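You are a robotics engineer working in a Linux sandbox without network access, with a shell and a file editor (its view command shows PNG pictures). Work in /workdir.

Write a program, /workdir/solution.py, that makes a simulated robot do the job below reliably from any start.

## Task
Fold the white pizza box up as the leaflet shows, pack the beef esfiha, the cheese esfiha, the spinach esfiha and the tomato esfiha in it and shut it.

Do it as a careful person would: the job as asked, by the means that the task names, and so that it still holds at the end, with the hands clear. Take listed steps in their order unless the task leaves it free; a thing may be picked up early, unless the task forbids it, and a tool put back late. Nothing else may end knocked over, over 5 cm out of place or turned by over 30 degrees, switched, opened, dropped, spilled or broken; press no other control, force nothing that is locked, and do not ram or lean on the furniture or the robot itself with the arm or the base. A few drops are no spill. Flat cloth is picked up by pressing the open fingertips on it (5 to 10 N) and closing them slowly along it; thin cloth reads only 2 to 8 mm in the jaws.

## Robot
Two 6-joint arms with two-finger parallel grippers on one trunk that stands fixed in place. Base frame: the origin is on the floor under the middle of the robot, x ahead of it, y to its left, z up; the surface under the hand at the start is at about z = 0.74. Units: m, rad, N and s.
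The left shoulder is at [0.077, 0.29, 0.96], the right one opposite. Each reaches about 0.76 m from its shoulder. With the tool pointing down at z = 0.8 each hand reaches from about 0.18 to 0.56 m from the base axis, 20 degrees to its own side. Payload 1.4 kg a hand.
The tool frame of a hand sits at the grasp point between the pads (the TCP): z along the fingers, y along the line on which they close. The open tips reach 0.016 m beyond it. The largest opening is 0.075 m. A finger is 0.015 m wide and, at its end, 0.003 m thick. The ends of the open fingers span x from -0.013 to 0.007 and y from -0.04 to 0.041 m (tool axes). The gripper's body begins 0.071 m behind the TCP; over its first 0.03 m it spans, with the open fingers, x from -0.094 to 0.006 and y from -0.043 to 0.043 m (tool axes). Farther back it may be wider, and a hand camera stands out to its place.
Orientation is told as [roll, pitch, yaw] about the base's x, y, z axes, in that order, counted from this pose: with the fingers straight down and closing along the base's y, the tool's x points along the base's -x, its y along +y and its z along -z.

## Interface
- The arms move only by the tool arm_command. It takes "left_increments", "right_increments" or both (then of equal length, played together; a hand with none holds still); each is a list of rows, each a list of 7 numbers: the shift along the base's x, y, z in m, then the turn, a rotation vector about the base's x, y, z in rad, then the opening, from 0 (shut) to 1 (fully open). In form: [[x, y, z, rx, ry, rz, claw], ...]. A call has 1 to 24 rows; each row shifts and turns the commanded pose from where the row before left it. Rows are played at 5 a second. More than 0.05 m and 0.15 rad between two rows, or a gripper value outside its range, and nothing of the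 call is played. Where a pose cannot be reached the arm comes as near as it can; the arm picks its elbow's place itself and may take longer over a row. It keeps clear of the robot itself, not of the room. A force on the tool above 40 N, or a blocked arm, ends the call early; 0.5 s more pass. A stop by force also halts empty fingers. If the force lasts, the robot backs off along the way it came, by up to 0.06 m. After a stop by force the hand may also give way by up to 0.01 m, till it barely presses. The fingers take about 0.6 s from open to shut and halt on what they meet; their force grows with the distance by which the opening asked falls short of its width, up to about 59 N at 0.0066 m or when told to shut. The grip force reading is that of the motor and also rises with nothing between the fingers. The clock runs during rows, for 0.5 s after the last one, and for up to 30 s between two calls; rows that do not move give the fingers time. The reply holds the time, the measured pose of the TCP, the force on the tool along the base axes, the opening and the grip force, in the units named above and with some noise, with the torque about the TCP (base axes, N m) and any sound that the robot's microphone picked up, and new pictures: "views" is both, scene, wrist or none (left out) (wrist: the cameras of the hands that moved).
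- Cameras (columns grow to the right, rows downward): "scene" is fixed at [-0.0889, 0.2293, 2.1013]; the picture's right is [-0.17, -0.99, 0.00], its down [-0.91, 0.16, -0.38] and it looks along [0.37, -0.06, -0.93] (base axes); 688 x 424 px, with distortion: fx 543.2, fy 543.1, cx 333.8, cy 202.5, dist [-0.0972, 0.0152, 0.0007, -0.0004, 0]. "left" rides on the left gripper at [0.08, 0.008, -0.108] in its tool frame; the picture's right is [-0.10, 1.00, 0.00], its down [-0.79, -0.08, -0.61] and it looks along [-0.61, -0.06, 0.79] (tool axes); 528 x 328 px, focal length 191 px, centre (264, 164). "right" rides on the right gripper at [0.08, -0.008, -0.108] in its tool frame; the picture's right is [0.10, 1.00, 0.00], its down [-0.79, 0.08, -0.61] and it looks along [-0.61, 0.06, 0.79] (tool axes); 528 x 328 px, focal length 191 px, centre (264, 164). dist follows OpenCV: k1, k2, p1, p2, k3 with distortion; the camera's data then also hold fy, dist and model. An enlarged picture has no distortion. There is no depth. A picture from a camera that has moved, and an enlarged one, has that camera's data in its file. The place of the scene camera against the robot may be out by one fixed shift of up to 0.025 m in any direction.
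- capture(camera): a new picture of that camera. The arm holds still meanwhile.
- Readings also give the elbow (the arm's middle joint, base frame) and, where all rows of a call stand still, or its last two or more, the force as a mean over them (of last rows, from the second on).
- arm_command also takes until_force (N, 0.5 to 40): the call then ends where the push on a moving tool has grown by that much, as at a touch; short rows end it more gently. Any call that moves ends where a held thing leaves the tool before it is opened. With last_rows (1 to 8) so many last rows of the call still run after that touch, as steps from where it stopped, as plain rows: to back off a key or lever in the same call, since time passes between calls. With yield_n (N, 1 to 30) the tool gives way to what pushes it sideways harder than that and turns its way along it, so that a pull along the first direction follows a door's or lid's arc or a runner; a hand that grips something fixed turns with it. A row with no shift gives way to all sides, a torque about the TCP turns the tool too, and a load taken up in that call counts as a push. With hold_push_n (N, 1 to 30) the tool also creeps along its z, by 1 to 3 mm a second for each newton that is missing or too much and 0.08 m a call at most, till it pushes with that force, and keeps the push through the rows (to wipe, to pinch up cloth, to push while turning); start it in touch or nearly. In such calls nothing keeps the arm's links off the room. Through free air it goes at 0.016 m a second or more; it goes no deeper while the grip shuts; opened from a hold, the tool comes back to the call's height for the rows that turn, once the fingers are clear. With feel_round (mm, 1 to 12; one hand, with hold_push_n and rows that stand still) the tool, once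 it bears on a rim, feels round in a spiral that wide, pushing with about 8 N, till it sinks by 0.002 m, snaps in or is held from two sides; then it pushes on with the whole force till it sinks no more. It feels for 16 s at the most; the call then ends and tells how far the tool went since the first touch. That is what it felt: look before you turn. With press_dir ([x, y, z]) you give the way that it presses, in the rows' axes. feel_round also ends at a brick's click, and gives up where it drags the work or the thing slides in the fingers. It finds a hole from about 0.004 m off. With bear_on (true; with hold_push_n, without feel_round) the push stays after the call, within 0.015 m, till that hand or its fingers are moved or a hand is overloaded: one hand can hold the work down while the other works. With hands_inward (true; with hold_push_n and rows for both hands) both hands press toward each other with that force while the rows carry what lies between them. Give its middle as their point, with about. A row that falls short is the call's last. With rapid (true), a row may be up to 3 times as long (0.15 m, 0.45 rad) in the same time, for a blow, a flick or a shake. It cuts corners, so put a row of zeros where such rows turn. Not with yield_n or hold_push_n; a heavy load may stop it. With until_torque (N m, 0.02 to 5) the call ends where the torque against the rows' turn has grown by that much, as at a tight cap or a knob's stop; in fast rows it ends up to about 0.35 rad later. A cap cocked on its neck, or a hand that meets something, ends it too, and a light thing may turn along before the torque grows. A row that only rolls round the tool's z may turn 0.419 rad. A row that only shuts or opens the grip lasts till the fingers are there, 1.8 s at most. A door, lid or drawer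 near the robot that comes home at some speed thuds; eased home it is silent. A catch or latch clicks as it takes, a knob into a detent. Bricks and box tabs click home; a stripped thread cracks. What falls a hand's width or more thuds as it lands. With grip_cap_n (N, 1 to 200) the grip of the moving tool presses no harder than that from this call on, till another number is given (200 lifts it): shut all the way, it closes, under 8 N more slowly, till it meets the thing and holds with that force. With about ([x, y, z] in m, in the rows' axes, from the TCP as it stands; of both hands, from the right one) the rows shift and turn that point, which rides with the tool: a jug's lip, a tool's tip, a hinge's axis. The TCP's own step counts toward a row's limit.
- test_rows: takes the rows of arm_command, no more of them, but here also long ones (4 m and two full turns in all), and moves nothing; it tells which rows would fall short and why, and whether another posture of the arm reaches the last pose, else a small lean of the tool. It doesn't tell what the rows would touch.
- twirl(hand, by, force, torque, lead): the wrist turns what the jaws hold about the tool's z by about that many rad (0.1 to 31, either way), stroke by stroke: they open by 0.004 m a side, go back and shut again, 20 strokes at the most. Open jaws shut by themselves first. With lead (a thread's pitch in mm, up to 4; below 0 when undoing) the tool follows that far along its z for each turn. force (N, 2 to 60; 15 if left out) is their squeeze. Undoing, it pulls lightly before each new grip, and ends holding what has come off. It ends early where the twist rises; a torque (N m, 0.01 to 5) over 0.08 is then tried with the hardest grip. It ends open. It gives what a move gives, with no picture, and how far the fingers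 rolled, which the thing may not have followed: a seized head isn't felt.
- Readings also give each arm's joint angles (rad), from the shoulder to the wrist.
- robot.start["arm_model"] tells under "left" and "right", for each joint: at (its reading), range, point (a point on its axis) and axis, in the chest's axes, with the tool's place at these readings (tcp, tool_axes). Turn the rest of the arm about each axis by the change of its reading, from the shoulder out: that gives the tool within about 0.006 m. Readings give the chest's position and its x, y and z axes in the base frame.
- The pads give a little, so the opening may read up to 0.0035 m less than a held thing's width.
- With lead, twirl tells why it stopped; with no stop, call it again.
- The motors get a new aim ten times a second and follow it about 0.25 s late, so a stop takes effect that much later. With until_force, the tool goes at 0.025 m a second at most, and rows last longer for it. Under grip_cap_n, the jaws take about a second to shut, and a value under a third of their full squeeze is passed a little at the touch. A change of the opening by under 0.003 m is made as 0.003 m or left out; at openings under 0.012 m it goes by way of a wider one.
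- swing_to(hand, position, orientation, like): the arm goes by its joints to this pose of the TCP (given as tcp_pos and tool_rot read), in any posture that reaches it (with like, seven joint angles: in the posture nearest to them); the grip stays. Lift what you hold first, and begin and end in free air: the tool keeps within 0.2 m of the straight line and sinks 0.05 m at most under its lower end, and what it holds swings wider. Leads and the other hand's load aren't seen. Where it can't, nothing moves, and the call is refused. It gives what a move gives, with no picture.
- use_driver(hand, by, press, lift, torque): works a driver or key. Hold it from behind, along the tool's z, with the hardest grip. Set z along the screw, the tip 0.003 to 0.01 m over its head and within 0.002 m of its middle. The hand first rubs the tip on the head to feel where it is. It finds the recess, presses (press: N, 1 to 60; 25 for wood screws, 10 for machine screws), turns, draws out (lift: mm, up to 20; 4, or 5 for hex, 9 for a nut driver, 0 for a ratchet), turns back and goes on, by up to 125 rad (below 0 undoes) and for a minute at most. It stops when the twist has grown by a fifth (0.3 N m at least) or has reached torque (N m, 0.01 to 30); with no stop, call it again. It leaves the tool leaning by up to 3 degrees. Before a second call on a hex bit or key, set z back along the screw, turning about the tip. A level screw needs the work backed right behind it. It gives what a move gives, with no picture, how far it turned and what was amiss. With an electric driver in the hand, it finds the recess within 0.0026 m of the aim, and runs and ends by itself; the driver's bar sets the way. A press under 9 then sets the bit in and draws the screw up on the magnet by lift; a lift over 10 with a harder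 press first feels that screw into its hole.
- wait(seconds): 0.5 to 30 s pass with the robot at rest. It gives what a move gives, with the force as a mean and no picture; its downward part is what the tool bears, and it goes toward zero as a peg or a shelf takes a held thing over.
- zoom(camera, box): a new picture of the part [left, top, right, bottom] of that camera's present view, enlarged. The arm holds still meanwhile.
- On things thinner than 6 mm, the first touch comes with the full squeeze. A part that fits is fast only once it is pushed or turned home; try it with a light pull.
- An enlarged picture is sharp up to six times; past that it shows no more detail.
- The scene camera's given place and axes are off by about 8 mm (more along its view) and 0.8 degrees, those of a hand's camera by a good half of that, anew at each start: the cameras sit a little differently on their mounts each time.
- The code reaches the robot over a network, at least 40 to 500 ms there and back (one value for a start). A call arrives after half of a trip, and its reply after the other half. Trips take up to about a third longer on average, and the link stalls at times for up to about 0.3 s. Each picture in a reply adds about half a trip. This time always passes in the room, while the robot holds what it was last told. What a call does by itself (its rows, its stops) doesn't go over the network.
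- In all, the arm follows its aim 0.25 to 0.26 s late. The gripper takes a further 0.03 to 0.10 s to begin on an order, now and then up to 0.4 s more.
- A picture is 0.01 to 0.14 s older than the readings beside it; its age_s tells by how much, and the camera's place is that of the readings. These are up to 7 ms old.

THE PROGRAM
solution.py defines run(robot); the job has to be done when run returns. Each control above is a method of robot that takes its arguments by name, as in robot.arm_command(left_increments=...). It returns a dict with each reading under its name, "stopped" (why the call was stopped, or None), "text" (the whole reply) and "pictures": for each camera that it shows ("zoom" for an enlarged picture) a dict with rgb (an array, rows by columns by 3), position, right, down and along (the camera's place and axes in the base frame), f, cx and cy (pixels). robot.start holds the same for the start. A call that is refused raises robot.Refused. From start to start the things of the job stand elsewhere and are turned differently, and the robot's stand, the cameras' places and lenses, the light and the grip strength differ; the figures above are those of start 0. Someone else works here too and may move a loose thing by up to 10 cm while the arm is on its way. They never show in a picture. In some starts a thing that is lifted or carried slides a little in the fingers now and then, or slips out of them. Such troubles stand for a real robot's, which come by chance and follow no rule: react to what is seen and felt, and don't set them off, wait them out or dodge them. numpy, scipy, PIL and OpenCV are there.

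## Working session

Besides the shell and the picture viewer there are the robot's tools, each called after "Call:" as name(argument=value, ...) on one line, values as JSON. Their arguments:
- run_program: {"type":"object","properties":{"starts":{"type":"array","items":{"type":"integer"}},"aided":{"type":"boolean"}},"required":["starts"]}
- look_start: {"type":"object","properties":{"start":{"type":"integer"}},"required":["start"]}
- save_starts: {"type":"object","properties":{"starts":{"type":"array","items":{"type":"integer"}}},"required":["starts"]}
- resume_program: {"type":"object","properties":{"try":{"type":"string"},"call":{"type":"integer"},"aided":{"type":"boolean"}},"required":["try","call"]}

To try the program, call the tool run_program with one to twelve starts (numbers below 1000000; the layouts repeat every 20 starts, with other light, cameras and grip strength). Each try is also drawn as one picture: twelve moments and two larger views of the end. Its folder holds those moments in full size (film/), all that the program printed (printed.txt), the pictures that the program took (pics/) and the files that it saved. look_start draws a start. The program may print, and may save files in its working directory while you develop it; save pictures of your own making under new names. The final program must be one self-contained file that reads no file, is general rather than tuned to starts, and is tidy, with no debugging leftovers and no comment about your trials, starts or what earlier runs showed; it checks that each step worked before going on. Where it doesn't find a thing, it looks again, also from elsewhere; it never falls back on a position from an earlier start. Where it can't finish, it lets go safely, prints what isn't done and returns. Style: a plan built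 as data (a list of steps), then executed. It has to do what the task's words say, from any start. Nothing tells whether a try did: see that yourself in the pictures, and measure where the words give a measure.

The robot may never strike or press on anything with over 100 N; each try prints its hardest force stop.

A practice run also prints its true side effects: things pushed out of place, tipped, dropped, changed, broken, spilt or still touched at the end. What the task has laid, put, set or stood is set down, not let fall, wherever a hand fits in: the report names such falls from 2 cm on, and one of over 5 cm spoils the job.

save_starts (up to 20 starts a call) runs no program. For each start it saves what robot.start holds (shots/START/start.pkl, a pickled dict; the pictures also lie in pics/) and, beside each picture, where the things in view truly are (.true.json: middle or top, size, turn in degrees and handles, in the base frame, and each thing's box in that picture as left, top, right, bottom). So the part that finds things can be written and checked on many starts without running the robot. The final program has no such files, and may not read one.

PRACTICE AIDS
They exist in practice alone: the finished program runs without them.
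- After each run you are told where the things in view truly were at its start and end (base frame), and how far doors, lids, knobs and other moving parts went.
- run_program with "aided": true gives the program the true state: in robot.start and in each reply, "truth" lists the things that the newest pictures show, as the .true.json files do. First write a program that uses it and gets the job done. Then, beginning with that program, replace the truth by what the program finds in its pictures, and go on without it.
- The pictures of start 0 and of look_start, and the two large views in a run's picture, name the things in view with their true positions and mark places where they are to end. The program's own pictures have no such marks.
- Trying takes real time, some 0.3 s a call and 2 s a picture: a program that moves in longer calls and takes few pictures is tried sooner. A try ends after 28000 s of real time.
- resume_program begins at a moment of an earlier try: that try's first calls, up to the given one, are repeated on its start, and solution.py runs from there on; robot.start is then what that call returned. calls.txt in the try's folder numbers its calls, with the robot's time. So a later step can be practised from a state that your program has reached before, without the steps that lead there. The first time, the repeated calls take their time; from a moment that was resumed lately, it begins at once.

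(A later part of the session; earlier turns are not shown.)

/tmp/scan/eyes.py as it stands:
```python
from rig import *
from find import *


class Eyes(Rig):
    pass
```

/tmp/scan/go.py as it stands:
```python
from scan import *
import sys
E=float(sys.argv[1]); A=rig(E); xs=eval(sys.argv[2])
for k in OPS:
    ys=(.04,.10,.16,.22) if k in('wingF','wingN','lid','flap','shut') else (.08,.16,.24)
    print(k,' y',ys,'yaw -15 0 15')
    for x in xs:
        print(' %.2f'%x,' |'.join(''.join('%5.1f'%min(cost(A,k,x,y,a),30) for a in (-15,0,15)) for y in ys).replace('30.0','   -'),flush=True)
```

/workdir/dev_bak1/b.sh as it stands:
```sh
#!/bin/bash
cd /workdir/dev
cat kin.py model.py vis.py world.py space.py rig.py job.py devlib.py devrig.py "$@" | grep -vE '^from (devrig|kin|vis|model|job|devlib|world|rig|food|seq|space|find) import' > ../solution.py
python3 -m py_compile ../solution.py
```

```bash
pgrep -fa go.py; cd /workdir/dev; ls; wc -l *.py | tail -40; cat b.sh; cat e21.py; ls /tmp/scan; wc -l /tmp/scan/*.txt
```

```text
b.sh
ba.py
ba2.py
build.sh
devlib.py
devrig.py
dry.py
e1.py
e10.py
e11.py
e12.py
e13.py
e14.py
e15.py
e16.py
e17.py
e18.py
e19.py
e2.py
e20.py
e21.py
e3.py
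e4.py
e5.py
e6.py
e7.py
e8.py
e9.py
ed.py
eyes.py
find.py
job.py
job_rock.py
job_twistwing.py
kin.py
lg.py
model.py
mont.py
mot.py
replay.py
rig.py
scan.py
space.py
steps.py
t1.py
t10.py
t11.py
t12.py
t13.py
t14.py
t15.py
t16.py
t17.py
t18.py
t19.py
t2.py
t20.py
t21.py
t22.py
t23.py
t24.py
t25.py
t26.py
t27.py
t28.py
t29.py
t3.py
t30.py
t31.py
t32.py
t33.py
t34.py
t35.py
t36.py
t37.py
t38.py
t39.py
t4.py
t40.py
t41.py
t42.py
t43.py
t44.py
t45.py
t46.py
t47.py
t5.py
t6.py
t7.py
t8.py
t9.py
trace.txt
vis.py
world.py
    14 t19.py
    19 t2.py
    14 t20.py
    12 t21.py
     7 t22.py
    12 t23.py
    12 t24.py
    15 t25.py
    67 t26.py
    16 t27.py
    44 t28.py
    13 t29.py
    26 t3.py
    22 t30.py
    15 t31.py
    13 t32.py
     3 t33.py
    18 t34.py
    15 t35.py
     6 t36.py
    12 t37.py
    13 t38.py
    10 t39.py
    17 t4.py
     3 t40.py
     7 t41.py
    20 t42.py
    13 t43.py
    12 t44.py
     4 t45.py
    19 t46.py
    16 t47.py
    24 t5.py
    38 t6.py
    23 t7.py
    10 t8.py
    33 t9.py
   266 vis.py
   170 world.py
  3841 total
#!/bin/bash
cd /workdir/dev
cat kin.py model.py vis.py world.py space.py find.py rig.py eyes.py job.py steps.py devlib.py devrig.py "$@" | grep -vE '^from (devrig|kin|vis|model|job|devlib|world|rig|food|seq|space|find|eyes|steps) import' > ../solution.py
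python3 -m py_compile ../solution.py
def run(robot):
    DevRig(robot).go_on()
ba.py
ba2.py
devlib.py
devrig.py
dry.py
e1.py
e10.py
e11.py
e12.py
e13.py
e14.py
e15.py
e16.py
e17.py
e18.py
e19.py
e2.py
e20.py
e3.py
e4.py
e5.py
e6.py
e7.py
e8.py
e9.py
ed.py
eyes.py
far.txt
find.py
go.py
job.py
job_rock.py
job_twistwing.py
kin.py
lg.py
model.py
mont.py
mot.py
near.txt
replay.py
rig.py
scan.py
space.py
t1.py
t10.py
t11.py
t12.py
t13.py
t14.py
t15.py
t16.py
t17.py
t18.py
t19.py
t2.py
t20.py
t21.py
t22.py
t23.py
t24.py
t25.py
t26.py
t27.py
t28.py
t29.py
t3.py
t30.py
t31.py
t32.py
t33.py
t34.py
t35.py
t36.py
t37.py
t38.py
t39.py
t4.py
t40.py
t41.py
t42.py
t43.py
t44.py
t45.py
t5.py
t6.py
t7.py
t8.py
t9.py
vis.py
world.py
  69 /tmp/scan/far.txt
  65 /tmp/scan/near.txt
 134 total
```

```bash
cd /workdir/dev; cat job.py
```

```text
from eyes import *

CREASE = .34
HOPELESS = 30
BRACE = vec(.55, .55, 0)
FLAT = pose(p=UP * CARD / 2)
AHEAD = vec(0, -1, 0)
SPOTS = np.c_[grid((.042, -.042), (.044, -.04)), [CARD] * 4]
INSIDE = (-.055, -.025, 0, .025, .055)


def rest(angle):
    """Where a crease comes to rest after it has been bent this far."""
    return np.interp(angle, (12, 40, 90, 130, 170), (0, 16, 43, 70, 98))


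def lowest_tip(R):
    """The corner of the fingertip that comes down first."""
    return TIP + np.clip(-R[..., 2, :1] * .05, -.006, .006) * vec(1, 0, 0)


def edgewise(heading, flip):
    """A hand that lies in the flat card's plane, pointing this way, with a finger on either face."""
    return spin(UP, heading) @ np.c_[(0, 1, 0), UP, (1, 0, 0)] @ spin(UP, 180 * flip)


def free_edge(name, states):
    """In each state, in the box's axes: the middle of a panel's free edge, the way out to it and the way in which it folds."""
    _, hinge, axis, outline = PANELS[name]
    out = np.cross(UP, axis)
    T = np.array([panel_poses(FLAT, state)[name] for state in states])
    reach = ((outline - hinge[:2]) @ out[:2]).max() - (.003 if name == 'inner' else 0)
    return apply(T, hinge + out * reach), T[:, :3, :3] @ out, T[:, :3, 2]


def outer_face(name, states, reach):
    """In each state, in the box's axes: the place on a panel's outer face this far from its hinge, the way in which it folds and the way out along it."""
    _, hinge, axis, _ = PANELS[name]
    T = np.array([panel_poses(FLAT, state)[name] for state in states])
    along = T[:, :3, :3] @ np.cross(UP, axis)
    return apply(T, hinge - UP * CARD / 2) + along * np.reshape(reach, (-1, 1)), T[:, :3, 2], along


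class Grasp:
    """Ways to set a hand across a hinge of the flat card: a place along it, either way round, tilted across it and along it."""

    def __init__(self, name, along, flip, wedge, lean):
        self.name, self.along, self.flip, self.wedge, self.lean = name, *(np.asarray(a)[..., None] for a in (along, flip, wedge, lean))
        self.axis = PANELS[name][2]
        self.out = np.cross(UP, self.axis)

    def attitude(self, wedge, lean=None):
        return spin(self.axis, -wedge) @ spin(self.out, self.lean if lean is None else lean) @ np.c_[-self.axis, self.out, -UP] @ spin(UP, 180 * self.flip)

    def finger(self, outward):
        """The point of a fingertip that lies this far outward from the middle of the jaws."""
        return lowest_tip(self.attitude(self.wedge)) + ((1 - 2 * self.flip) * outward)[..., None] * vec(0, 1, 0)

    def pushing(self, states, depth, outward=WIDE / 2, wedge=None):
        """Poses in which a fingertip, so deep past the panel's edge, holds it in these states: the outer finger's pad, or the inner one's back."""
        wedge = self.wedge if wedge is None else wedge
        edge, radial, normal = free_edge(self.name, states)
        angle = np.degrees(np.arctan2(radial[:, 2], radial @ self.out) + 1) % 360 - np.degrees(1)
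        face = spin(self.axis, np.maximum(angle, 90 - wedge + 11 * (outward <= 0))) @ self.out
        tips = edge - normal * CARD / 2 - np.asarray(depth)[..., None] * face + self.along[..., None] * self.axis
        return placed(self.attitude(wedge), self.finger(outward), tips)

    def level(self):
        return Grasp(self.name, *(a[..., 0] for a in (self.along, self.flip, self.wedge, 0 * self.lean)))


class Hands(Eyes):
    """What the hands can do with the card."""

    def holds(self, h, us, vs, force):
        """The ways in which a hand can press on the card where it lies on the table, with their cost."""
        spots = grid(us, vs)
        at = apply(self.world.base, np.c_[spots, np.full(len(spots), CARD / 2)])
        heading = self.heading(h, at.mean(0))
        g = grid(np.arange(-105, 106, 35), (0, 12, 24, 34, 42, 50), (-75, -50, -25, 0, 25, 50, 75))
        g = g[(g[:, 1] > 0) | (g[:, 2] == 0)]
        R = down(heading + g[:, 0], g[:, 1], heading + g[:, 2])
        T = placed(R, lowest_tip(R), at[:, None]).reshape(-1, 4, 4)
        off_middle = (((spots - spots.mean(0)) / (np.ptp(spots, axis=0) / 2)) ** 2).sum(1)
        cost = ((g[:, 1] / 70) ** 2 + (.1 * off_middle + squeeze(at[:, 0] - self.near - .01, .005))[:, None]).ravel()
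        cost += squeeze(self.world.chain[h].solve(T)[1], .015)
        keep = np.argsort(cost)[:2500]
        S = self.stance(h, T[keep], 0, force)
        cost = cost[keep] + squeeze(S.reach, .015) / 2 + squeeze(S.body, .012)
        keep = np.argsort(cost)[:1200]
        return S.part(keep), cost[keep]

    def pair(self, h, paths, cost, grip, us, vs, states, push=NONE):
        """Picks one of a working hand's paths, and a pose for the other hand to hold the card down meanwhile, in line with the push."""
        push = self.world.base[:3, :3] @ push
        forces = np.outer(np.arange(paths.shape[1]) < 2, push)
        S = self.stance(h, paths, grip, forces)
        cost = cost + squeeze(S.reach.min(1), .012) + squeeze(np.minimum(S.body.min(1), self.stance(h, paths[:, 0], grip, -UP * 8).body + .006), .01)
        cost += squeeze(S.gap_to_things(cKDTree(self.others()), tips=1).min(1), .015)
        if push.any():
            J = self.world.chain[h].jacobian(S.q[:, 0], apply(paths[:, 0], TIP) - unit(push) * WIDE / 2)[:, :3]
            lift = (J * J[:, 2:] * (1 / STIFFNESS + FLEX)).sum(-1)
            cost += np.maximum(lift @ unit(push) / lift[:, 2], 0) ** 2
        best = HOPELESS, 0, None
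        if cost.min() > HOPELESS:
            return best
        holds, hold_cost = self.holds(other(h), us, vs, -UP * 24 - push * BRACE)
        cloud, crowding = self.cloud(*states), np.full(len(hold_cost), np.nan)
        for i in np.argsort(cost)[:25]:
            total = cost[i] + hold_cost + np.cross(apply(holds.T, TIP) - apply(paths[i, 0], TIP), push)[:, 2] ** 2 + np.nan_to_num(crowding)
            for some in np.array_split(np.argsort(total), 12):
                if total[some[0]] > best[0] - .03:
                    break
                total[some] += squeeze(holds.part(some).gap_to_arm(S.part(i)), .02)
                new = some[np.isnan(crowding[some]) & (total[some] < best[0])]
                crowding[new] = squeeze(holds.part(new).gap_to_things(cloud), .012)
                total[new] += crowding[new]
                best = min(best, (total[some].min(), i, holds.T[some[total[some].argmin()]]), key=lambda plan: plan[0])
        return best

    def footing(self, grasp):
        """For each way to take a flat panel's edge: whether the finger has the table under it, and whether it has room beside the table."""
        edge = free_edge(grasp.name, [{}])[0] + grasp.along * grasp.axis
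        x = apply(self.world.base, edge[:, None] + grid((-.012, .012), (-.012, .012)) @ np.array([grasp.axis, grasp.out]))[..., 0]
        return x.min(1) > self.near + .003, x.max(1) < self.near - .003

    def feel(self, h, T, point, level=TABLE):
        """Lowers a point of the hand onto a level surface to learn how high the hand truly is."""
        W, ch = self.world, self.world.chain[h]
        lever = ch.jacobian(ch.solve(T)[0], apply(T, point))[2] ** 2
        give, flex = (lever / STIFFNESS).sum(), lever @ FLEX
        T = moved(T, UP * (level + .003 - apply(T, point)[2]))
        for depth in np.arange(0, .014 + 14 * give, max(4 * give, .001)):
            self.go(h, T, force=-UP * depth / give)
            at, read = apply(W.tool(h), point), self.last[h + '_force'][2]
            borne = ((at[2] - level - .003 + depth) / give + read) / 2
            if depth and (borne > 6 and read < 2 * borne - 4 or read > 12):
                too_high = at[2] + max(borne, read) * flex - level
                self.trace('felt', h, point, vec(depth / give, borne, too_high * 1000))
                return W.touched(h, at, too_high, .0005 + 2.5 * flex)
        raise Trouble('the table is not where it was seen')

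    def begin(self, h, T, grip, hold, force):
        """Brings a hand to where it starts its work, and has the other one press the card down."""
        self.travel(**{other(h): (moved(hold, UP * .015), 0), h: (T, grip)})
        self.see(h)
        self.hold(other(h), hold, force)
        self.see(h)

    def hold(self, h, T, force):
        self.feel(h, T, lowest_tip(T[:3, :3]), TABLE + CARD)
        self.play({h: [(T, None, -UP * force * share) for share in (.2, .4, .6, .8, .9, 1)]})
        self.holding[h] = -UP * force, BRACE

    def local(self, h):
        """The true pose of a tool in the box's axes."""
        return inv(self.in_world(np.eye(4))) @ self.tool(h)

    def let_go(self, h, away=UP * .015):
        T, push = self.goal[h], self.push[h]
        self.holding.pop(h, None)
        self.play({h: [(T, None, push * share) for share in (.6, .3, 0)] + [(moved(T, away), None, NONE)]})

    def path(self, poses, forces=NONE, grips=None):
        """Poses and forces, given in the box's axes, as a path to play."""
        poses = self.in_world(poses.reshape(-1, 4, 4))
        return list(zip(poses, np.broadcast_to(grips, len(poses)), np.broadcast_to(forces, (len(poses), 3)) @ self.world.base[:3, :3].T))

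    def work(self, h, poses, forces=NONE, grips=None, **kw):
        """Takes a hand through poses and forces given in the box's axes, while the holding hand leans against it."""
        paths = {h: self.path(poses, forces, grips)}
        if other(h) in self.holding:
            force, share = self.holding[other(h)]
            paths[other(h)] = [(self.goal[other(h)], None, force - push * share) for _, _, push in paths[h]]
        self.play(paths, **kw)

    def prise(self, h, grasp, states, push, lever):
        """Lifts a flat panel: one corner of a fingertip raises its cut edge a little by friction, and the other corner is rolled under it."""
        edge, radial, normal = free_edge(grasp.name, states)
        edge, side = edge - normal * CARD / 2 + grasp.along * grasp.axis, np.sign(grasp.lean)
        corner = TIP + (1 - 2 * grasp.flip) * vec(side[0] * .006, WIDE / 2, 0)
        lifts = np.maximum(CREASE / lever - push * radial[:, 2], 0)

        def poses(at, lean, yaw):
            return placed(spin(UP, side * yaw) @ grasp.attitude(grasp.wedge, side * lean), corner, at)

        def where():
            return apply(self.local(h), corner)
        outside, full = poses(edge[0] + grasp.out * .007, 0, 8)[0], abs(grasp.lean[0])
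        self.work(h, moved(outside, UP * .008))
        self.feel(h, self.in_world(outside), corner + (1 - 2 * grasp.flip) * vec(0, .003, 0))
        self.work(h, moved(outside, UP * .0007 - np.outer((0, 3, 7, 7, 7, 7, 7, 7), grasp.out / 1000)), np.outer((0, 0, 0, .2, .4, .6, .8, 1), -grasp.out * push) - UP)
        self.trace('in', h, corner, '')
        legs = [(edge[0] + UP * z, [0], [8], lifts[0] * share) for z, share in ((.003, .2), (.0045, .3), (.005, .3))]
        legs += [(edge[0] + UP * .005, full * vec(.3, .65, 1, 1, 1), [8, 8, 8, 2, -4], lifts[0] * .3)]
        legs += [(at, [full], [-4], lift) for at, lift in zip(edge[1:], lifts[1:])]
        lag = 0
        for at, lean, yaw, lift in legs:
            self.work(h, poses(at + UP * lag, vec(*lean), vec(*yaw)), UP * lift - grasp.out * push)
            miss = where() - at
            self.trace('prise', h, corner, np.round(miss * 1000, 1))
            lag = np.clip(lag - .8 * miss[2], -.006, .015)
            if miss @ grasp.out < -.02:
                self.work(h, poses(at + UP * .03, full, 0))
                raise Trouble('the edge slipped off the finger')

    def scoop(self, h, grasp, states, push, lever):
        """Lifts a flat panel that overhangs the table, with a finger's pad under its edge."""
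        poses, radial = grasp.level().pushing(states, .009), free_edge(grasp.name, states)[1]
        lifts = np.maximum(CREASE / lever - push * radial[:, 2], 0)
        self.work(h, moved(poses[0], np.outer((10, 10, 3, 0, 0, 0, 0, 0), grasp.out / 1000) + np.outer((.02, 0, 0, 0, 0, 0, 0, 0), UP)), np.outer((0, 0, 0, .2, .4, .6, .8, 1), -grasp.out * push))
        self.work(h, poses, np.outer(lifts, UP) - grasp.out * push)
        self.trace('scoop', h, TIP, np.round((self.local(h) - poses[-1])[:3, 3] * 1000))

    def trace(self, *a):
        pass


class Job(Hands):
    def fold_over(self, name, most, alongs, vs, hands):
        """Gets under a flat panel's edge and takes the panel so far over that it springs back to upright."""
        W, lever = self.world, np.ptp(PANELS[name][3][:, 0])
        flat, g = W.angles[name] < 10, grid(alongs, (0, 1), (5, 10, 15), (-15, 15))
        on_table, overhangs = self.footing(Grasp(name, *g.T))
        cost = .3 * (g[:, 0] / .1) ** 2 + ((g[:, 2] - 12) / 20) ** 2 + HOPELESS * (flat & ~on_table & ~overhangs)
        g[:, 2] += 12 * overhangs
        angles = np.linspace(max(W.angles[name] - 8, 12), most, 24)
        states = [{name: a} for a in angles]
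        depth, grips = np.interp(angles, (12, 45), (.005, lever / 4)), np.interp(angles, (30, 90), (WIDE, .026))
        ways = Grasp(name, *g.T)
        first = ways.level().pushing([{}] if flat else states[:1], 0 if flat else depth[0])
        paths = self.in_world(np.concatenate([first, ways.pushing(states, depth, grips / 2)[:, [0, 5, 10, 15, 20, 23]]], 1))
        plans = [(*self.pair(h, paths, cost, .05, ways.out[0] * vec(-.005, .01, .025), vs, states[12::5], -ways.out * 13 * flat), h) for h in hands]
        cost, i, hold, h = min(plans, key=lambda plan: plan[0])
        yield cost
        self.trace('plan', None, None, (h, [round(float(p[0]), 2) for p in plans], g[i] * (1000, 1, 1, 1), apply(inv(W.base) @ hold, TIP)[:2] * 1000))
        grasp, cracking = Grasp(name, *g[i]), [{name: a} for a in (0, 11, 17, 24, 31, 37)]
        self.begin(h, moved(paths[i, 0], W.base[:3, :3] @ grasp.out * .008 + UP * .035), WIDE, hold, 26)
        if flat:
            (self.scoop if overhangs[i] else self.prise)(h, grasp, cracking, 13, lever)
            self.work(h, moved(self.local(h), np.outer((0, 0, 0, .012), grasp.out)), np.outer((.6, .3, 0, 0), -grasp.out * 13))
        _, radial, normal = free_edge(name, states)
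        poses = grasp.pushing(states, depth, grips / 2)
        forces = normal * np.interp(angles - angles[0], (0, 18), (0, 1))[:, None] * np.interp(angles, (130, 150), (7, 11))[:, None]
        forces -= radial * np.interp(angles, (12, 20, 60), (0, 4, 0))[:, None] * flat
        self.work(h, moved(poses[0], grasp.out * .01 - UP * .002))
        self.work(h, poses, forces, grips)
        self.trace('over', h, grasp.finger(vec(grips[-1] / 2))[0], '')
        back = np.flatnonzero(angles > 62)[::-1]
        self.work(h, np.r_[poses[[-1] * 4], poses[back]], forces[np.r_[[-1] * 4, back]] * np.r_[[1] * 4, np.linspace(1, 0, len(back))][:, None], grips[np.r_[[-1] * 4, back]])
        self.work(h, moved(poses[back[-1]], UP * .035))
        self.let_go(other(h))
        W.doubt(**{k: (-10, 12) for k in FOLDS if PANELS[k][0] == name})

    def raise_side(self, name):
        return self.fold_over(name, 150, (-.05, -.025, 0, .025, .05), (-.06, -.03, 0, .03, .06), HANDS)
< truncated lines 257-321 >
...was
        self.trace('shift', None, None, shift * 1000)
        if np.linalg.norm(shift) > .02:
            raise Trouble(f'the {name} esfiha is not where it was')
        pick, put = moved(picks[i], shift), moved(puts[i], -UP * .001)
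        self.play({h: [(moved(pick, UP * z), None, NONE) for z in (.03, .01, 0, 0)]})
        self.play({h: [(pick, 0, NONE)] * 10}, grip_cap_n=4)
        self.trace('gripped', h, TIP, (self.last[h + '_opening'] * 1000, self.last[h + '_finger_force']))
        for leg in ([moved(pick, UP * .004)], [moved(pick, UP * .065)], self.arc(moved(pick, UP * .065), moved(put, UP * .065)), [moved(put, UP * z) for z in (.03, .012, .004, 0, 0)]):
            if not .04 < self.last[h + '_opening'] < .062:
                raise Trouble(f'the {name} esfiha is not in the fingers')
            self.carrying = put
            self.play({h: [(T, None, NONE) for T in leg]}, step=.02, turn=.1, carrying=True)
            self.trace('carry', h, TIP, (self.last[h + '_opening'] * 1000, self.last[h + '_finger_force']))
        self.play({h: [(put, .064, NONE)] * 4})
        self.carrying, self.food[name] = None, spot
        self.play({h: [(moved(put, UP * .07), None, NONE)]}, grip_cap_n=200)

    def arc(self, start, end):
        """Poses from one to another that differ by a turn about the vertical."""
        shares = np.linspace(0, 1, 7)
        return pose(rot(np.outer(shares, rotvec(end[:3, :3] @ start[:3, :3].T))) @ start[:3, :3], start[:3, 3] + np.outer(shares, (end - start)[:3, 3]))

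    def packed(self, name):
        return np.abs(apply(inv(self.world.base), self.food[name])[:2]).max() < .056

    def twist(self, name, tip, heading, leans, firsts, lasts, us, vs, ends={}):
        """Pinches a panel and twists it about its hinge, while the folds that carry it go to their ends."""
        W, (parent, hinge, axis, _) = self.world, PANELS[name]

        def poses(ways, shares, ends=ends, back=False):
            flip, lean, first, last = ways.T
            first = rest(last) if back else first + W.angles[name]
            carrier = np.array([panel_poses(FLAT, {**W.angles, **{k: W.angles[k] + (a - W.angles[k]) * t for k, a in ends.items()}})[parent] for t in shares])
            turn = turn_about(hinge, axis, np.radians(first[:, None] + np.outer(last - first, shares)))
            return carrier @ turn @ placed(edgewise(heading + lean, flip), TIP, vec(*tip, 0))[:, None]
        g, shares, away = grid((0, 1), leans, firsts, lasts), np.linspace(0, 1, 7), pose(p=-UP * .05)
        paths = self.in_world(np.concatenate([poses(g, [0]) @ away, poses(g, [0], back=True) @ away, poses(g, shares)], 1))
        cost = (g[:, 1] / 50) ** 2 + ((g[:, 2] - firsts[0]) / 40) ** 2 + (lasts[0] - g[:, 3]) / 10
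        cost += squeeze(self.stance('left', self.in_world(poses(g, shares, {})), .003).gap_to_things(self.cloud(leave=[name] + [parent] * (parent != 'lid')), .045).min(1), .003)
        plans = [(*self.pair(h, paths, cost, .003, us, vs, [{name: lasts[0]}]), h) for h in HANDS]
        cost, i, hold, h = min(plans, key=lambda plan: plan[0])
        yield cost
        self.trace('plan', None, None, (h, [round(float(p[0]), 2) for p in plans], g[i], apply(inv(W.base) @ hold, TIP)[:2] * 1000))
        path, back = poses(g[i:i + 1], np.linspace(0, 1, 15))[0], poses(g[i:i + 1], np.linspace(1, 0, 7), back=True)[0]
        swing = apply(panel_poses(FLAT, W.angles)[name], vec(*tip, 0)) - apply(path[0], TIP)
        over, grip = moved(path[0], swing / 2), .034 + np.linalg.norm(swing)
        self.begin(h, self.in_world(over @ away), grip, hold, 18)
        self.work(h, np.array([over, path[0], path[0], path[0]]), grips=(grip, .012, 0, 0))
        self.trace('pinched', h, TIP, self.last[h + '_opening'] * 1000)
        self.work(h, np.r_[path, path[[-1] * 5]])
        self.trace('twisted', h, TIP, '')
        self.work(h, back)
        self.work(h, back[-1], grips=.025)
        self.work(h, back[-1] @ away)
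        self.let_go(other(h))
        W.doubt(**{k: (None, 5) for k in lineage(parent)})

    def fold_ear(self, name):
        W, (s, end) = self.world, np.sign(PANELS[name][1][:2])
        vs = [-.055, 0, .055] + [-.175, -.125] * bool(W.angles['front'] < 10) + [.19, .25] * bool(W.angles['lid'] + W.angles['back'] < 10)
        return self.twist(name, (s * .118, end * .128), 90 + s * 90, (-24, -12, 0, 12, 24), (-10, 5, 20), (164, 158, 150, 135), (-.055, 0, .055), vs)

    def crease_flap(self):
        return self.twist('flap', (0, .343), -90, (-45, -30, -15, 0, 15, 30, 45), (0,), (132, 125, 115), INSIDE, INSIDE, {'back': 15})

    def raise_lid(self):
        """Prises up the end of the lid and takes it up until the back wall stands."""
        W, h = self.world, 'left'
        # back, lid, flap, tilt of the hand (degrees), depth (mm), push on the face and toward the box (N)
        rise = vec((1, .5, 0, 25, 4, .5, 5), (1.5, 1, 0, 42, 7, .5, 4), (3, 2.5, 0, 42, 18, 1, 3), (8, 7, 1, 42, 22, 1.5, 0), (20, 10, 1, 42, 22, 1.5, 0),
                   (35, 9, 1, 42, 22, 1.5, 0), (50, 9, 1, 40, 22, 1.5, 0), (65, 9, 1, 38, 22, 1.5, 0), (80, 9, 1, 35, 22, 1.5, 0), (90, 15, 2, 35, 22, 2, 0),
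                   (90, 30, 2, 35, 22, 2, 0))
        states = [dict(zip(('back', 'lid', 'flap'), row)) for row in rise]
        g = grid((-.04, 0, .04), (0, 1), (5, 10, 15), (-15, 15))
        ways = Grasp('flap', *g.T)
        paths = self.in_world(np.concatenate([ways.level().pushing([{}], 0), ways.pushing(states, rise[:, 4] / 1000, wedge=rise[:, 3])], 1))
        cost = .3 * (g[:, 0] / .1) ** 2 + ((g[:, 2] - 12) / 20) ** 2 + HOPELESS * ~self.footing(ways)[0]
        cost, i, hold = self.pair(h, paths, cost, WIDE, INSIDE, INSIDE, states[-3:], -ways.out * 6)
        yield cost
        self.trace('plan', None, None, (cost, g[i] * (1000, 1, 1, 1), apply(inv(W.base) @ hold, TIP)[:2] * 1000))
        grasp = Grasp('flap', *g[i])
        self.begin(h, moved(paths[i, 0], W.base[:3, :3] @ grasp.out * .008 + UP * .035), WIDE, hold, 22)
        self.prise(h, grasp, [{}], 8, .27)
        poses = grasp.pushing(states, rise[:, 4] / 1000, wedge=rise[:, 3])
        forces = free_edge('flap', states)[2] * rise[:, 5:6] - np.outer(rise[:, 6], grasp.out)
        for k in range(len(poses)):
            self.work(h, poses[k], forces[k])
            self.trace('rise', h, TIP, np.round((self.local(h) - poses[k])[1:3, 3] * 1000))
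        self.work(h, np.r_[poses[:4:-1], moved(poses[5], vec((0, .03, 0), (0, .09, .04)))])
        self.let_go(other(h))
        W.doubt(flap=(None, 3))

    def roll_front(self):
        """Raises the front wall and rolls its end over the ears with one finger, then pinches the double wall till its tabs take."""
        W, h = self.world, 'right'
        # front, top, inner, tilt of the hand (degrees), depth or opening (mm), push on the face and toward the box (N)
        rise = vec((3, 2, 1, 25, 4, 1, 7), (4, 3, 2, 42, 7, 1, 6), (8, 6, 5, 42, 18, 1.5, 5), (14, 8, 7, 42, 20, 3.5, 1), (25, 8, 7, 42, 20, 3.5, 0),
                   (40, 7, 6, 40, 20, 3, 0), (55, 5, 5, 35, 20, 3, 0), (70, 5, 5, 28, 20, 3, 0), (90, 6, 6, 20, 18, 4, 0))
        roll = vec((40, 0, 0, 30, 52, 0, 0), (65, 3, 3, 30, 52, 2, 0), (90, 6, 6, 28, 52, 4, 0), (91, 20, 10, 26, 52, 7, 0), (91, 40, 8, 24, 54, 6, 0),
                   (91, 60, 8, 22, 56, 6, 0), (91, 80, 8, 20, 56, 6, 0), (90, 90, 15, 16, 52, 7, 0), (90, 90, 30, 10, 44, 7, 0), (90, 90, 45, 4, 36, 6, 0),
                   (90, 90, 60, 0, 27, 4, 0), (90, 90, 75, 0, 18, 2, 0), (90, 90, 90, 0, 10, 0, 0))

        def states(table):
            return [dict(zip(('front', 'top', 'inner'), row)) for row in table]

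        def forces(table):
            return free_edge('inner', states(table))[2] * table[:, 5:6] + np.outer(table[:, 6], (0, 1, 0))

        def rising(grasp):
            return grasp.pushing(states(rise), rise[:, 4] / 1000, wedge=rise[:, 3])

        def rolling(flip, lean):
            return Grasp('inner', 0 * flip, flip, 0 * flip, lean).pushing(states(roll), .012, -roll[:, 4] / 2000 - .002 * (roll[:, 3] > 12), roll[:, 3])
        g = grid((-.02, 0, .02), (0, 1), (5, 10, 15), (-15, 15), (-20, -10, 0, 10, 20))
        ways = Grasp('inner', *g.T[:4])
        paths = self.in_world(np.concatenate([ways.level().pushing([{}], 0), rising(ways)[:, [1, 5, 8]], rolling(g[:, 1], g[:, 4])[:, ::2]], 1))
        cost = .3 * (g[:, 0] / .1) ** 2 + ((g[:, 2] - 12) / 20) ** 2 + (g[:, 4] / 40) ** 2 + HOPELESS * ~self.footing(ways)[0]
        cost, i, hold = self.pair(h, paths, cost, .05, (-.05, -.025, 0, .025, .05), (0, .02, .04, .06), states(roll)[2::4], -ways.out * 10)
        yield cost
        self.trace('plan', None, None, (cost, g[i] * (1000, 1, 1, 1, 1), apply(inv(W.base) @ hold, TIP)[:2] * 1000))
        grasp = Grasp('inner', *g[i, :4])
        self.begin(h, moved(paths[i, 0], W.base[:3, :3] @ grasp.out * .008 + UP * .035), WIDE, hold, 26)
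        self.prise(h, grasp, [{}], 10, .1)
        poses = rising(grasp)
        for k in range(len(poses)):
            self.work(h, poses[k], forces(rise)[k])
            self.trace('rise', h, TIP, np.round((self.local(h) - poses[k])[1:3, 3] * 1000))
        self.work(h, np.r_[poses[:4:-1], moved(poses[5], vec((0, -.02, 0), (0, -.09, 0)))])
        poses = rolling(g[i, 1], g[i, 4])
        self.work(h, moved(poses[0], grasp.out * .05), grips=roll[0, 4] / 1000)
        for k in range(len(poses)):
            self.work(h, poses[k], forces(roll)[k], roll[k, 4] / 1000)
            self.trace('roll', h, TIP, (np.round((self.local(h) - poses[k])[1:3, 3] * 1000), self.last[h + '_opening'], self.last[h + '_finger_force']))
        self.heard.clear()
        self.work(h, np.array([poses[-1]] * 6), grips=0)
        for cap in (40, 24, 17, 13, 10, 8):
            self.work(h, np.array([poses[-1]] * 3), -UP * (10 if cap > 30 else 20), grip_cap_n=cap)
            self.trace('down', h, TIP, (cap, self.last[h + '_opening'] * 1000, self.last[h + '_finger_force']))
        self.work(h, poses[-1])
        self.work(h, poses[-1], grips=.03, grip_cap_n=200)
        self.work(h, moved(poses[-1], UP * .06))
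        self.let_go(other(h))
        W.doubt(fearN=(90, 2), fearF=(90, 2), sideN=(90, 2), sideF=(90, 2))

    def pointing(self, h, hinge, tips, tilts, grip, outward):
        """Poses that bring a fingertip to these places, the hand pointing inward across a hinge and leaning as suits the arm."""
        g = grid((0, 1), (-30, -20, -10, 0, 10, 20, 30))
        grasp = Grasp(hinge, 0 * g[:, 0], g[:, 0], 45 + 0 * g[:, 0], g[:, 1])
        poses = placed(grasp.attitude(tilts + 0 * g[:, :1]), grasp.finger(vec(outward)), tips)
        S = self.stance(h, self.in_world(np.concatenate([moved(poses[:, :1], grasp.out * .05), poses], 1)), grip)
        cost = (g[:, 1] / 30) ** 2 + squeeze(S.reach.min(1), .02) + squeeze(S.body.min(1), .02) + squeeze(S.gap_to_things(cKDTree(self.others()), 1).min(1), .02)
        return cost.min(), poses[cost.argmin()]

    def shut(self):
        """The left hand brings the lid over and ends astride the back edge, while the right one backs the front wall."""
        W = self.world
        # back, lid, tilt of the hand (degrees), fingertip from the hinge (mm), push on the face and toward the hinge (N)
        over = vec((W.angles['back'], W.angles['lid'], 55, 165, 0, 0), (45, 10, 55, 165, .6, 0), (56, 12, 55, 160, .9, .3), (62, 13, 55, 125, 1.2, .6),
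                   (68, 14, 55, 90, 1.8, .9), (74, 15, 55, 65, 2.5, 1.2), (84, 17, 52, 55, 3.2, 1), (90, 22, 50, 55, 4, 0), (90, 32, 47, 55, 5, 0),
                   (90, 45, 43, 55, 5, 0), (90, 58, 40, 55, 5, 0), (90, 68, 37, 55, 4.5, 0))
        tips, normal, along = outer_face('lid', [dict(back=a, lid=b) for a, b in over[:, :2]], over[:, 3] / 1000)
        cost, left = self.pointing('left', 'lid', tips, over[:, 2], .07, -.036)
        right = self.pointing('right', 'front', vec((0, -.0985, .028)), vec(45), 0, 0)[1][0]
        yield cost + self.pointing('right', 'front', vec((0, -.13, .11), (0, -.07, .11), (0, -.08, .04)), vec(40, 12, 14), .06, 0)[0]
        self.travel(right=(self.in_world(moved(right, AHEAD * .025 + UP * .01)), 0), left=(self.in_world(moved(left[0], -AHEAD * .05 - UP * .005)), .07))
        self.see('right')
        self.work('right', moved(right, np.outer((.015, .005, .001), AHEAD)))
        self.holding['right'] = NONE, vec(.8, .8, 0)
        self.work('left', moved(left[0], np.outer((.05, .025), -AHEAD) - UP * .005))
        self.work('left', left, normal * over[:, 4:5] - along * over[:, 5:6], step=.012)
        self.trace('over', 'left', TIP, np.round((self.local('left') - left[-1])[1:3, 3] * 1000))
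        self.let_go('right', W.base[:3, :3] @ AHEAD * .03)
        W.doubt(.003, 1, back=(90, 1), lid=(68, 4))
        self.tuck_flap()

    def tuck_flap(self):
        """With the left hand behind the back wall, the right one comes astride the lid's end: one finger bends the flap in, the other takes the lid down."""
        W, h = self.world, 'right'
        astride, push = inv(self.in_world(np.eye(4))) @ self.goal['left'], self.push['left'] @ W.base[:3, :3]
        self.work(h, moved(self.pointing(h, 'front', vec((0, -.13, .1)), vec(40), .06, 0)[1][0], vec((0, -.01, -.03), (0, 0, .015))), grips=.06)
        self.see(h)
        lid, flap = min(W.angles['lid'], 71), W.angles['flap']
        # lid, flap (degrees), outer fingertip from the flap's hinge and off its face (mm), push on the flap and on the lid (N)
        tuck = vec((lid - 4, flap, 31, 14, 0, 0), (lid, flap, 31, 3, 0, 0), (73, 78, 31, 0, 1, 1), (73, 94, 31, 0, 3, 1), (73, 110, 30, 0, 4.5, 1), (77, 110, 30, 0, 4.5, 1.5),
                   (80.5, 107, 26, 0, 4, 1.5), (81.5, 94, 21, 0, 2, 1.5), (83, 90, 15, 22, 0, 1.5), (87, 90, 15, 24, 0, 3), (91, 90, 15, 24, 0, 4), (91, 90, 15, 24, 0, 7))
        states = [dict(back=90, lid=a, flap=b) for a, b in tuck[:, :2]]
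        outer, normal, _ = outer_face('flap', states, tuck[:, 2] / 1000)
        inner, inward, _ = outer_face('lid', states, .152)
        outer, forces = outer - normal * tuck[:, 3:4] / 1000, normal * tuck[:, 4:5] + inward * tuck[:, 5:]
        span = inner - outer
        poses = self.pointing(h, 'front', (outer + inner) / 2, np.degrees(np.arctan2(span[:, 2], span[:, 1])), .05, 0)[1]
        lag = NONE
        for k, (T, force, grip) in enumerate(zip(poses, forces, np.linalg.norm(span, axis=1))):
            self.play({h: self.path(moved(T, lag), force, grip), 'left': self.path(astride, push * (k < 3) - force * (0, .8, 0))})
            miss = (self.local(h) - T)[:3, 3]
            self.trace('tuck', 'right', TIP, (np.round(miss[1:] * 1000), round(grip * 1000)))
            lag = np.clip(lag - miss * (0, .7, .7), (0, -.01, -.005), (0, .015, .005))
        self.let_go('left', W.base[:3, :3] @ vec(0, .02, .04))
        self.trace('home', 'right', TIP, '')
        self.let_go(h, UP * .05)
        self.trace('home', 'right', TIP, '')
```

```bash
cd /workdir/dev; sed -n 255,323p job.py
```

```text
    def raise_side(self, name):
        return self.fold_over(name, 150, (-.05, -.025, 0, .025, .05), (-.06, -.03, 0, .03, .06), HANDS)

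    def crease_wing(self, name):
        return self.fold_over(name, 160, np.sign(PANELS[name][1][0]) * vec(.025, .01, -.01, -.03), (.175, .19, .205, .22, .24), ['left'])

    def slide(self, target):
        """Takes the box by a standing wall and slides it to a new place."""
        W, grasps, cost = self.world, [], []
        g = grid((0, 1), (-.04, 0, .04), (-40, -20, 0, 20, 40))
        for name in self.standing():
            R = Grasp(name, *g.T[[1, 0]], 0 * g[:, 0], g[:, 2]).attitude(np.zeros((len(g), 1)))[:, 0]
            middle, inward, _ = outer_face(name, [W.angles], .023)
            grasps += list(placed(R, TIP, middle + inward * (.005 if name == 'front' else .0015) + g[:, 1:2] * PANELS[name][2]))
            cost += list((g[:, 2] / 60) ** 2 + (g[:, 1] / .1) ** 2)
        grasps, cloud = np.array(grasps), self.cloud(leave=('front', 'top', 'inner', 'sideN', 'sideF'))
        paths, best = self.in_world(self.way_to(target) @ grasps[:, None]), (np.inf,)
        for h in HANDS:
            S = self.stance(h, np.concatenate([paths, moved(paths[:, [0, -1]], UP * .05)], 1), .04)
            total = cost + squeeze(S.reach.min(1), .02) + squeeze(S.body.min(1), .02) + squeeze(S.gap_to_things(cKDTree(self.others())).min(1), .015)
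            total += squeeze(self.stance(h, paths[:, 0], .04).gap_to_things(cloud), .008)
            best = min(best, (total.min(), total.argmin(), h))
        cost, i, h = best
        yield cost
        self.trace('plan', None, None, (round(cost, 2), h, self.standing()[i // len(g)], g[i % len(g)]))
        self.travel(**{other(h): (PARK[other(h)], None), h: (moved(paths[i, 0], UP * .045), .04)})
        self.see(h)
        self.work(h, grasps[[i] * 2])
        self.work(h, grasps[[i] * 6], grips=0, grip_cap_n=25)
        self.trace('pinched', h, TIP, self.last[h + '_opening'] * 1000)
        held = inv(self.tool(h)) @ W.base
        self.play({h: [(moved(T, UP * .003), None, NONE) for T in paths[i]] + [(paths[i, -1], None, NONE)]}, step=.012, turn=.06)
        now = self.tool(h) @ held
        W.base = box_pose(*now[:2, 3], np.arctan2(now[1, 0], now[0, 0]))
        self.play({h: [(paths[i, -1], .04, NONE)] * 3 + [(moved(paths[i, -1], UP * .05), None, NONE)]}, grip_cap_n=200)

    def standing(self):
        return [name for name in ('sideN', 'sideF', 'front') if self.world.angles[name] > 65]

    def way_to(self, target):
        """Five poses from the box's place to another, in its own axes."""
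        shift, shares = inv(self.world.base) @ target, np.linspace(0, 1, 5)
        return pose(rot(np.outer(shares, rotvec(shift[:3, :3]))), np.outer(shares, shift[:3, 3]))

    def pack(self, name):
        """Lifts an esfiha off the tray with a light grip and sets it down in a free corner of the box."""
        W, h = self.world, 'right'
        packed = [k for k in self.food if self.packed(k)]
        spots = apply(self.in_world(np.eye(4)), SPOTS)
        spot = spots[np.argmax([min([np.linalg.norm(at - self.food[k]) for k in packed] + [.07]) for at in spots])]

        def ways(at, opening):
            yaws = self.heading(h, at) + np.arange(-100, 101, 10)
            R = down(yaws, np.arange(0, 41, 8)[:, None], yaws)
            T = placed(R, TIP - UP * .005, at + UP * .009)
            S = self.stance(h, np.array([T, moved(T, UP * .065)]), opening)
            cost = squeeze(S.own.min(0), .015) + squeeze(S.gap_to_things(self.cloud(leave=[name])).min(0), .008) + ((yaws - yaws.mean()) / 200) ** 2
            return T[np.arange(6), cost.argmin(1)], cost.min(1) + np.arange(6) ** 2 / 100
        puts, put_cost = ways(spot, .064)
        yield put_cost.min()
        self.look_for_food(name)
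        picks, pick_cost = ways(self.food[name], WIDE)
        i = (pick_cost + put_cost).argmin()
        self.trace('plan', None, None, (i * 8, round(pick_cost[i], 2), round(put_cost[i], 2)))
        was = self.food[name]
        self.travel(right=(moved(picks[i], UP * .055), WIDE))
        shift = self.food_in(self.picture(h)).get(name, was + 1) - was
        self.trace('shift', None, None, shift * 1000)
        if np.linalg.norm(shift) > .02:
```

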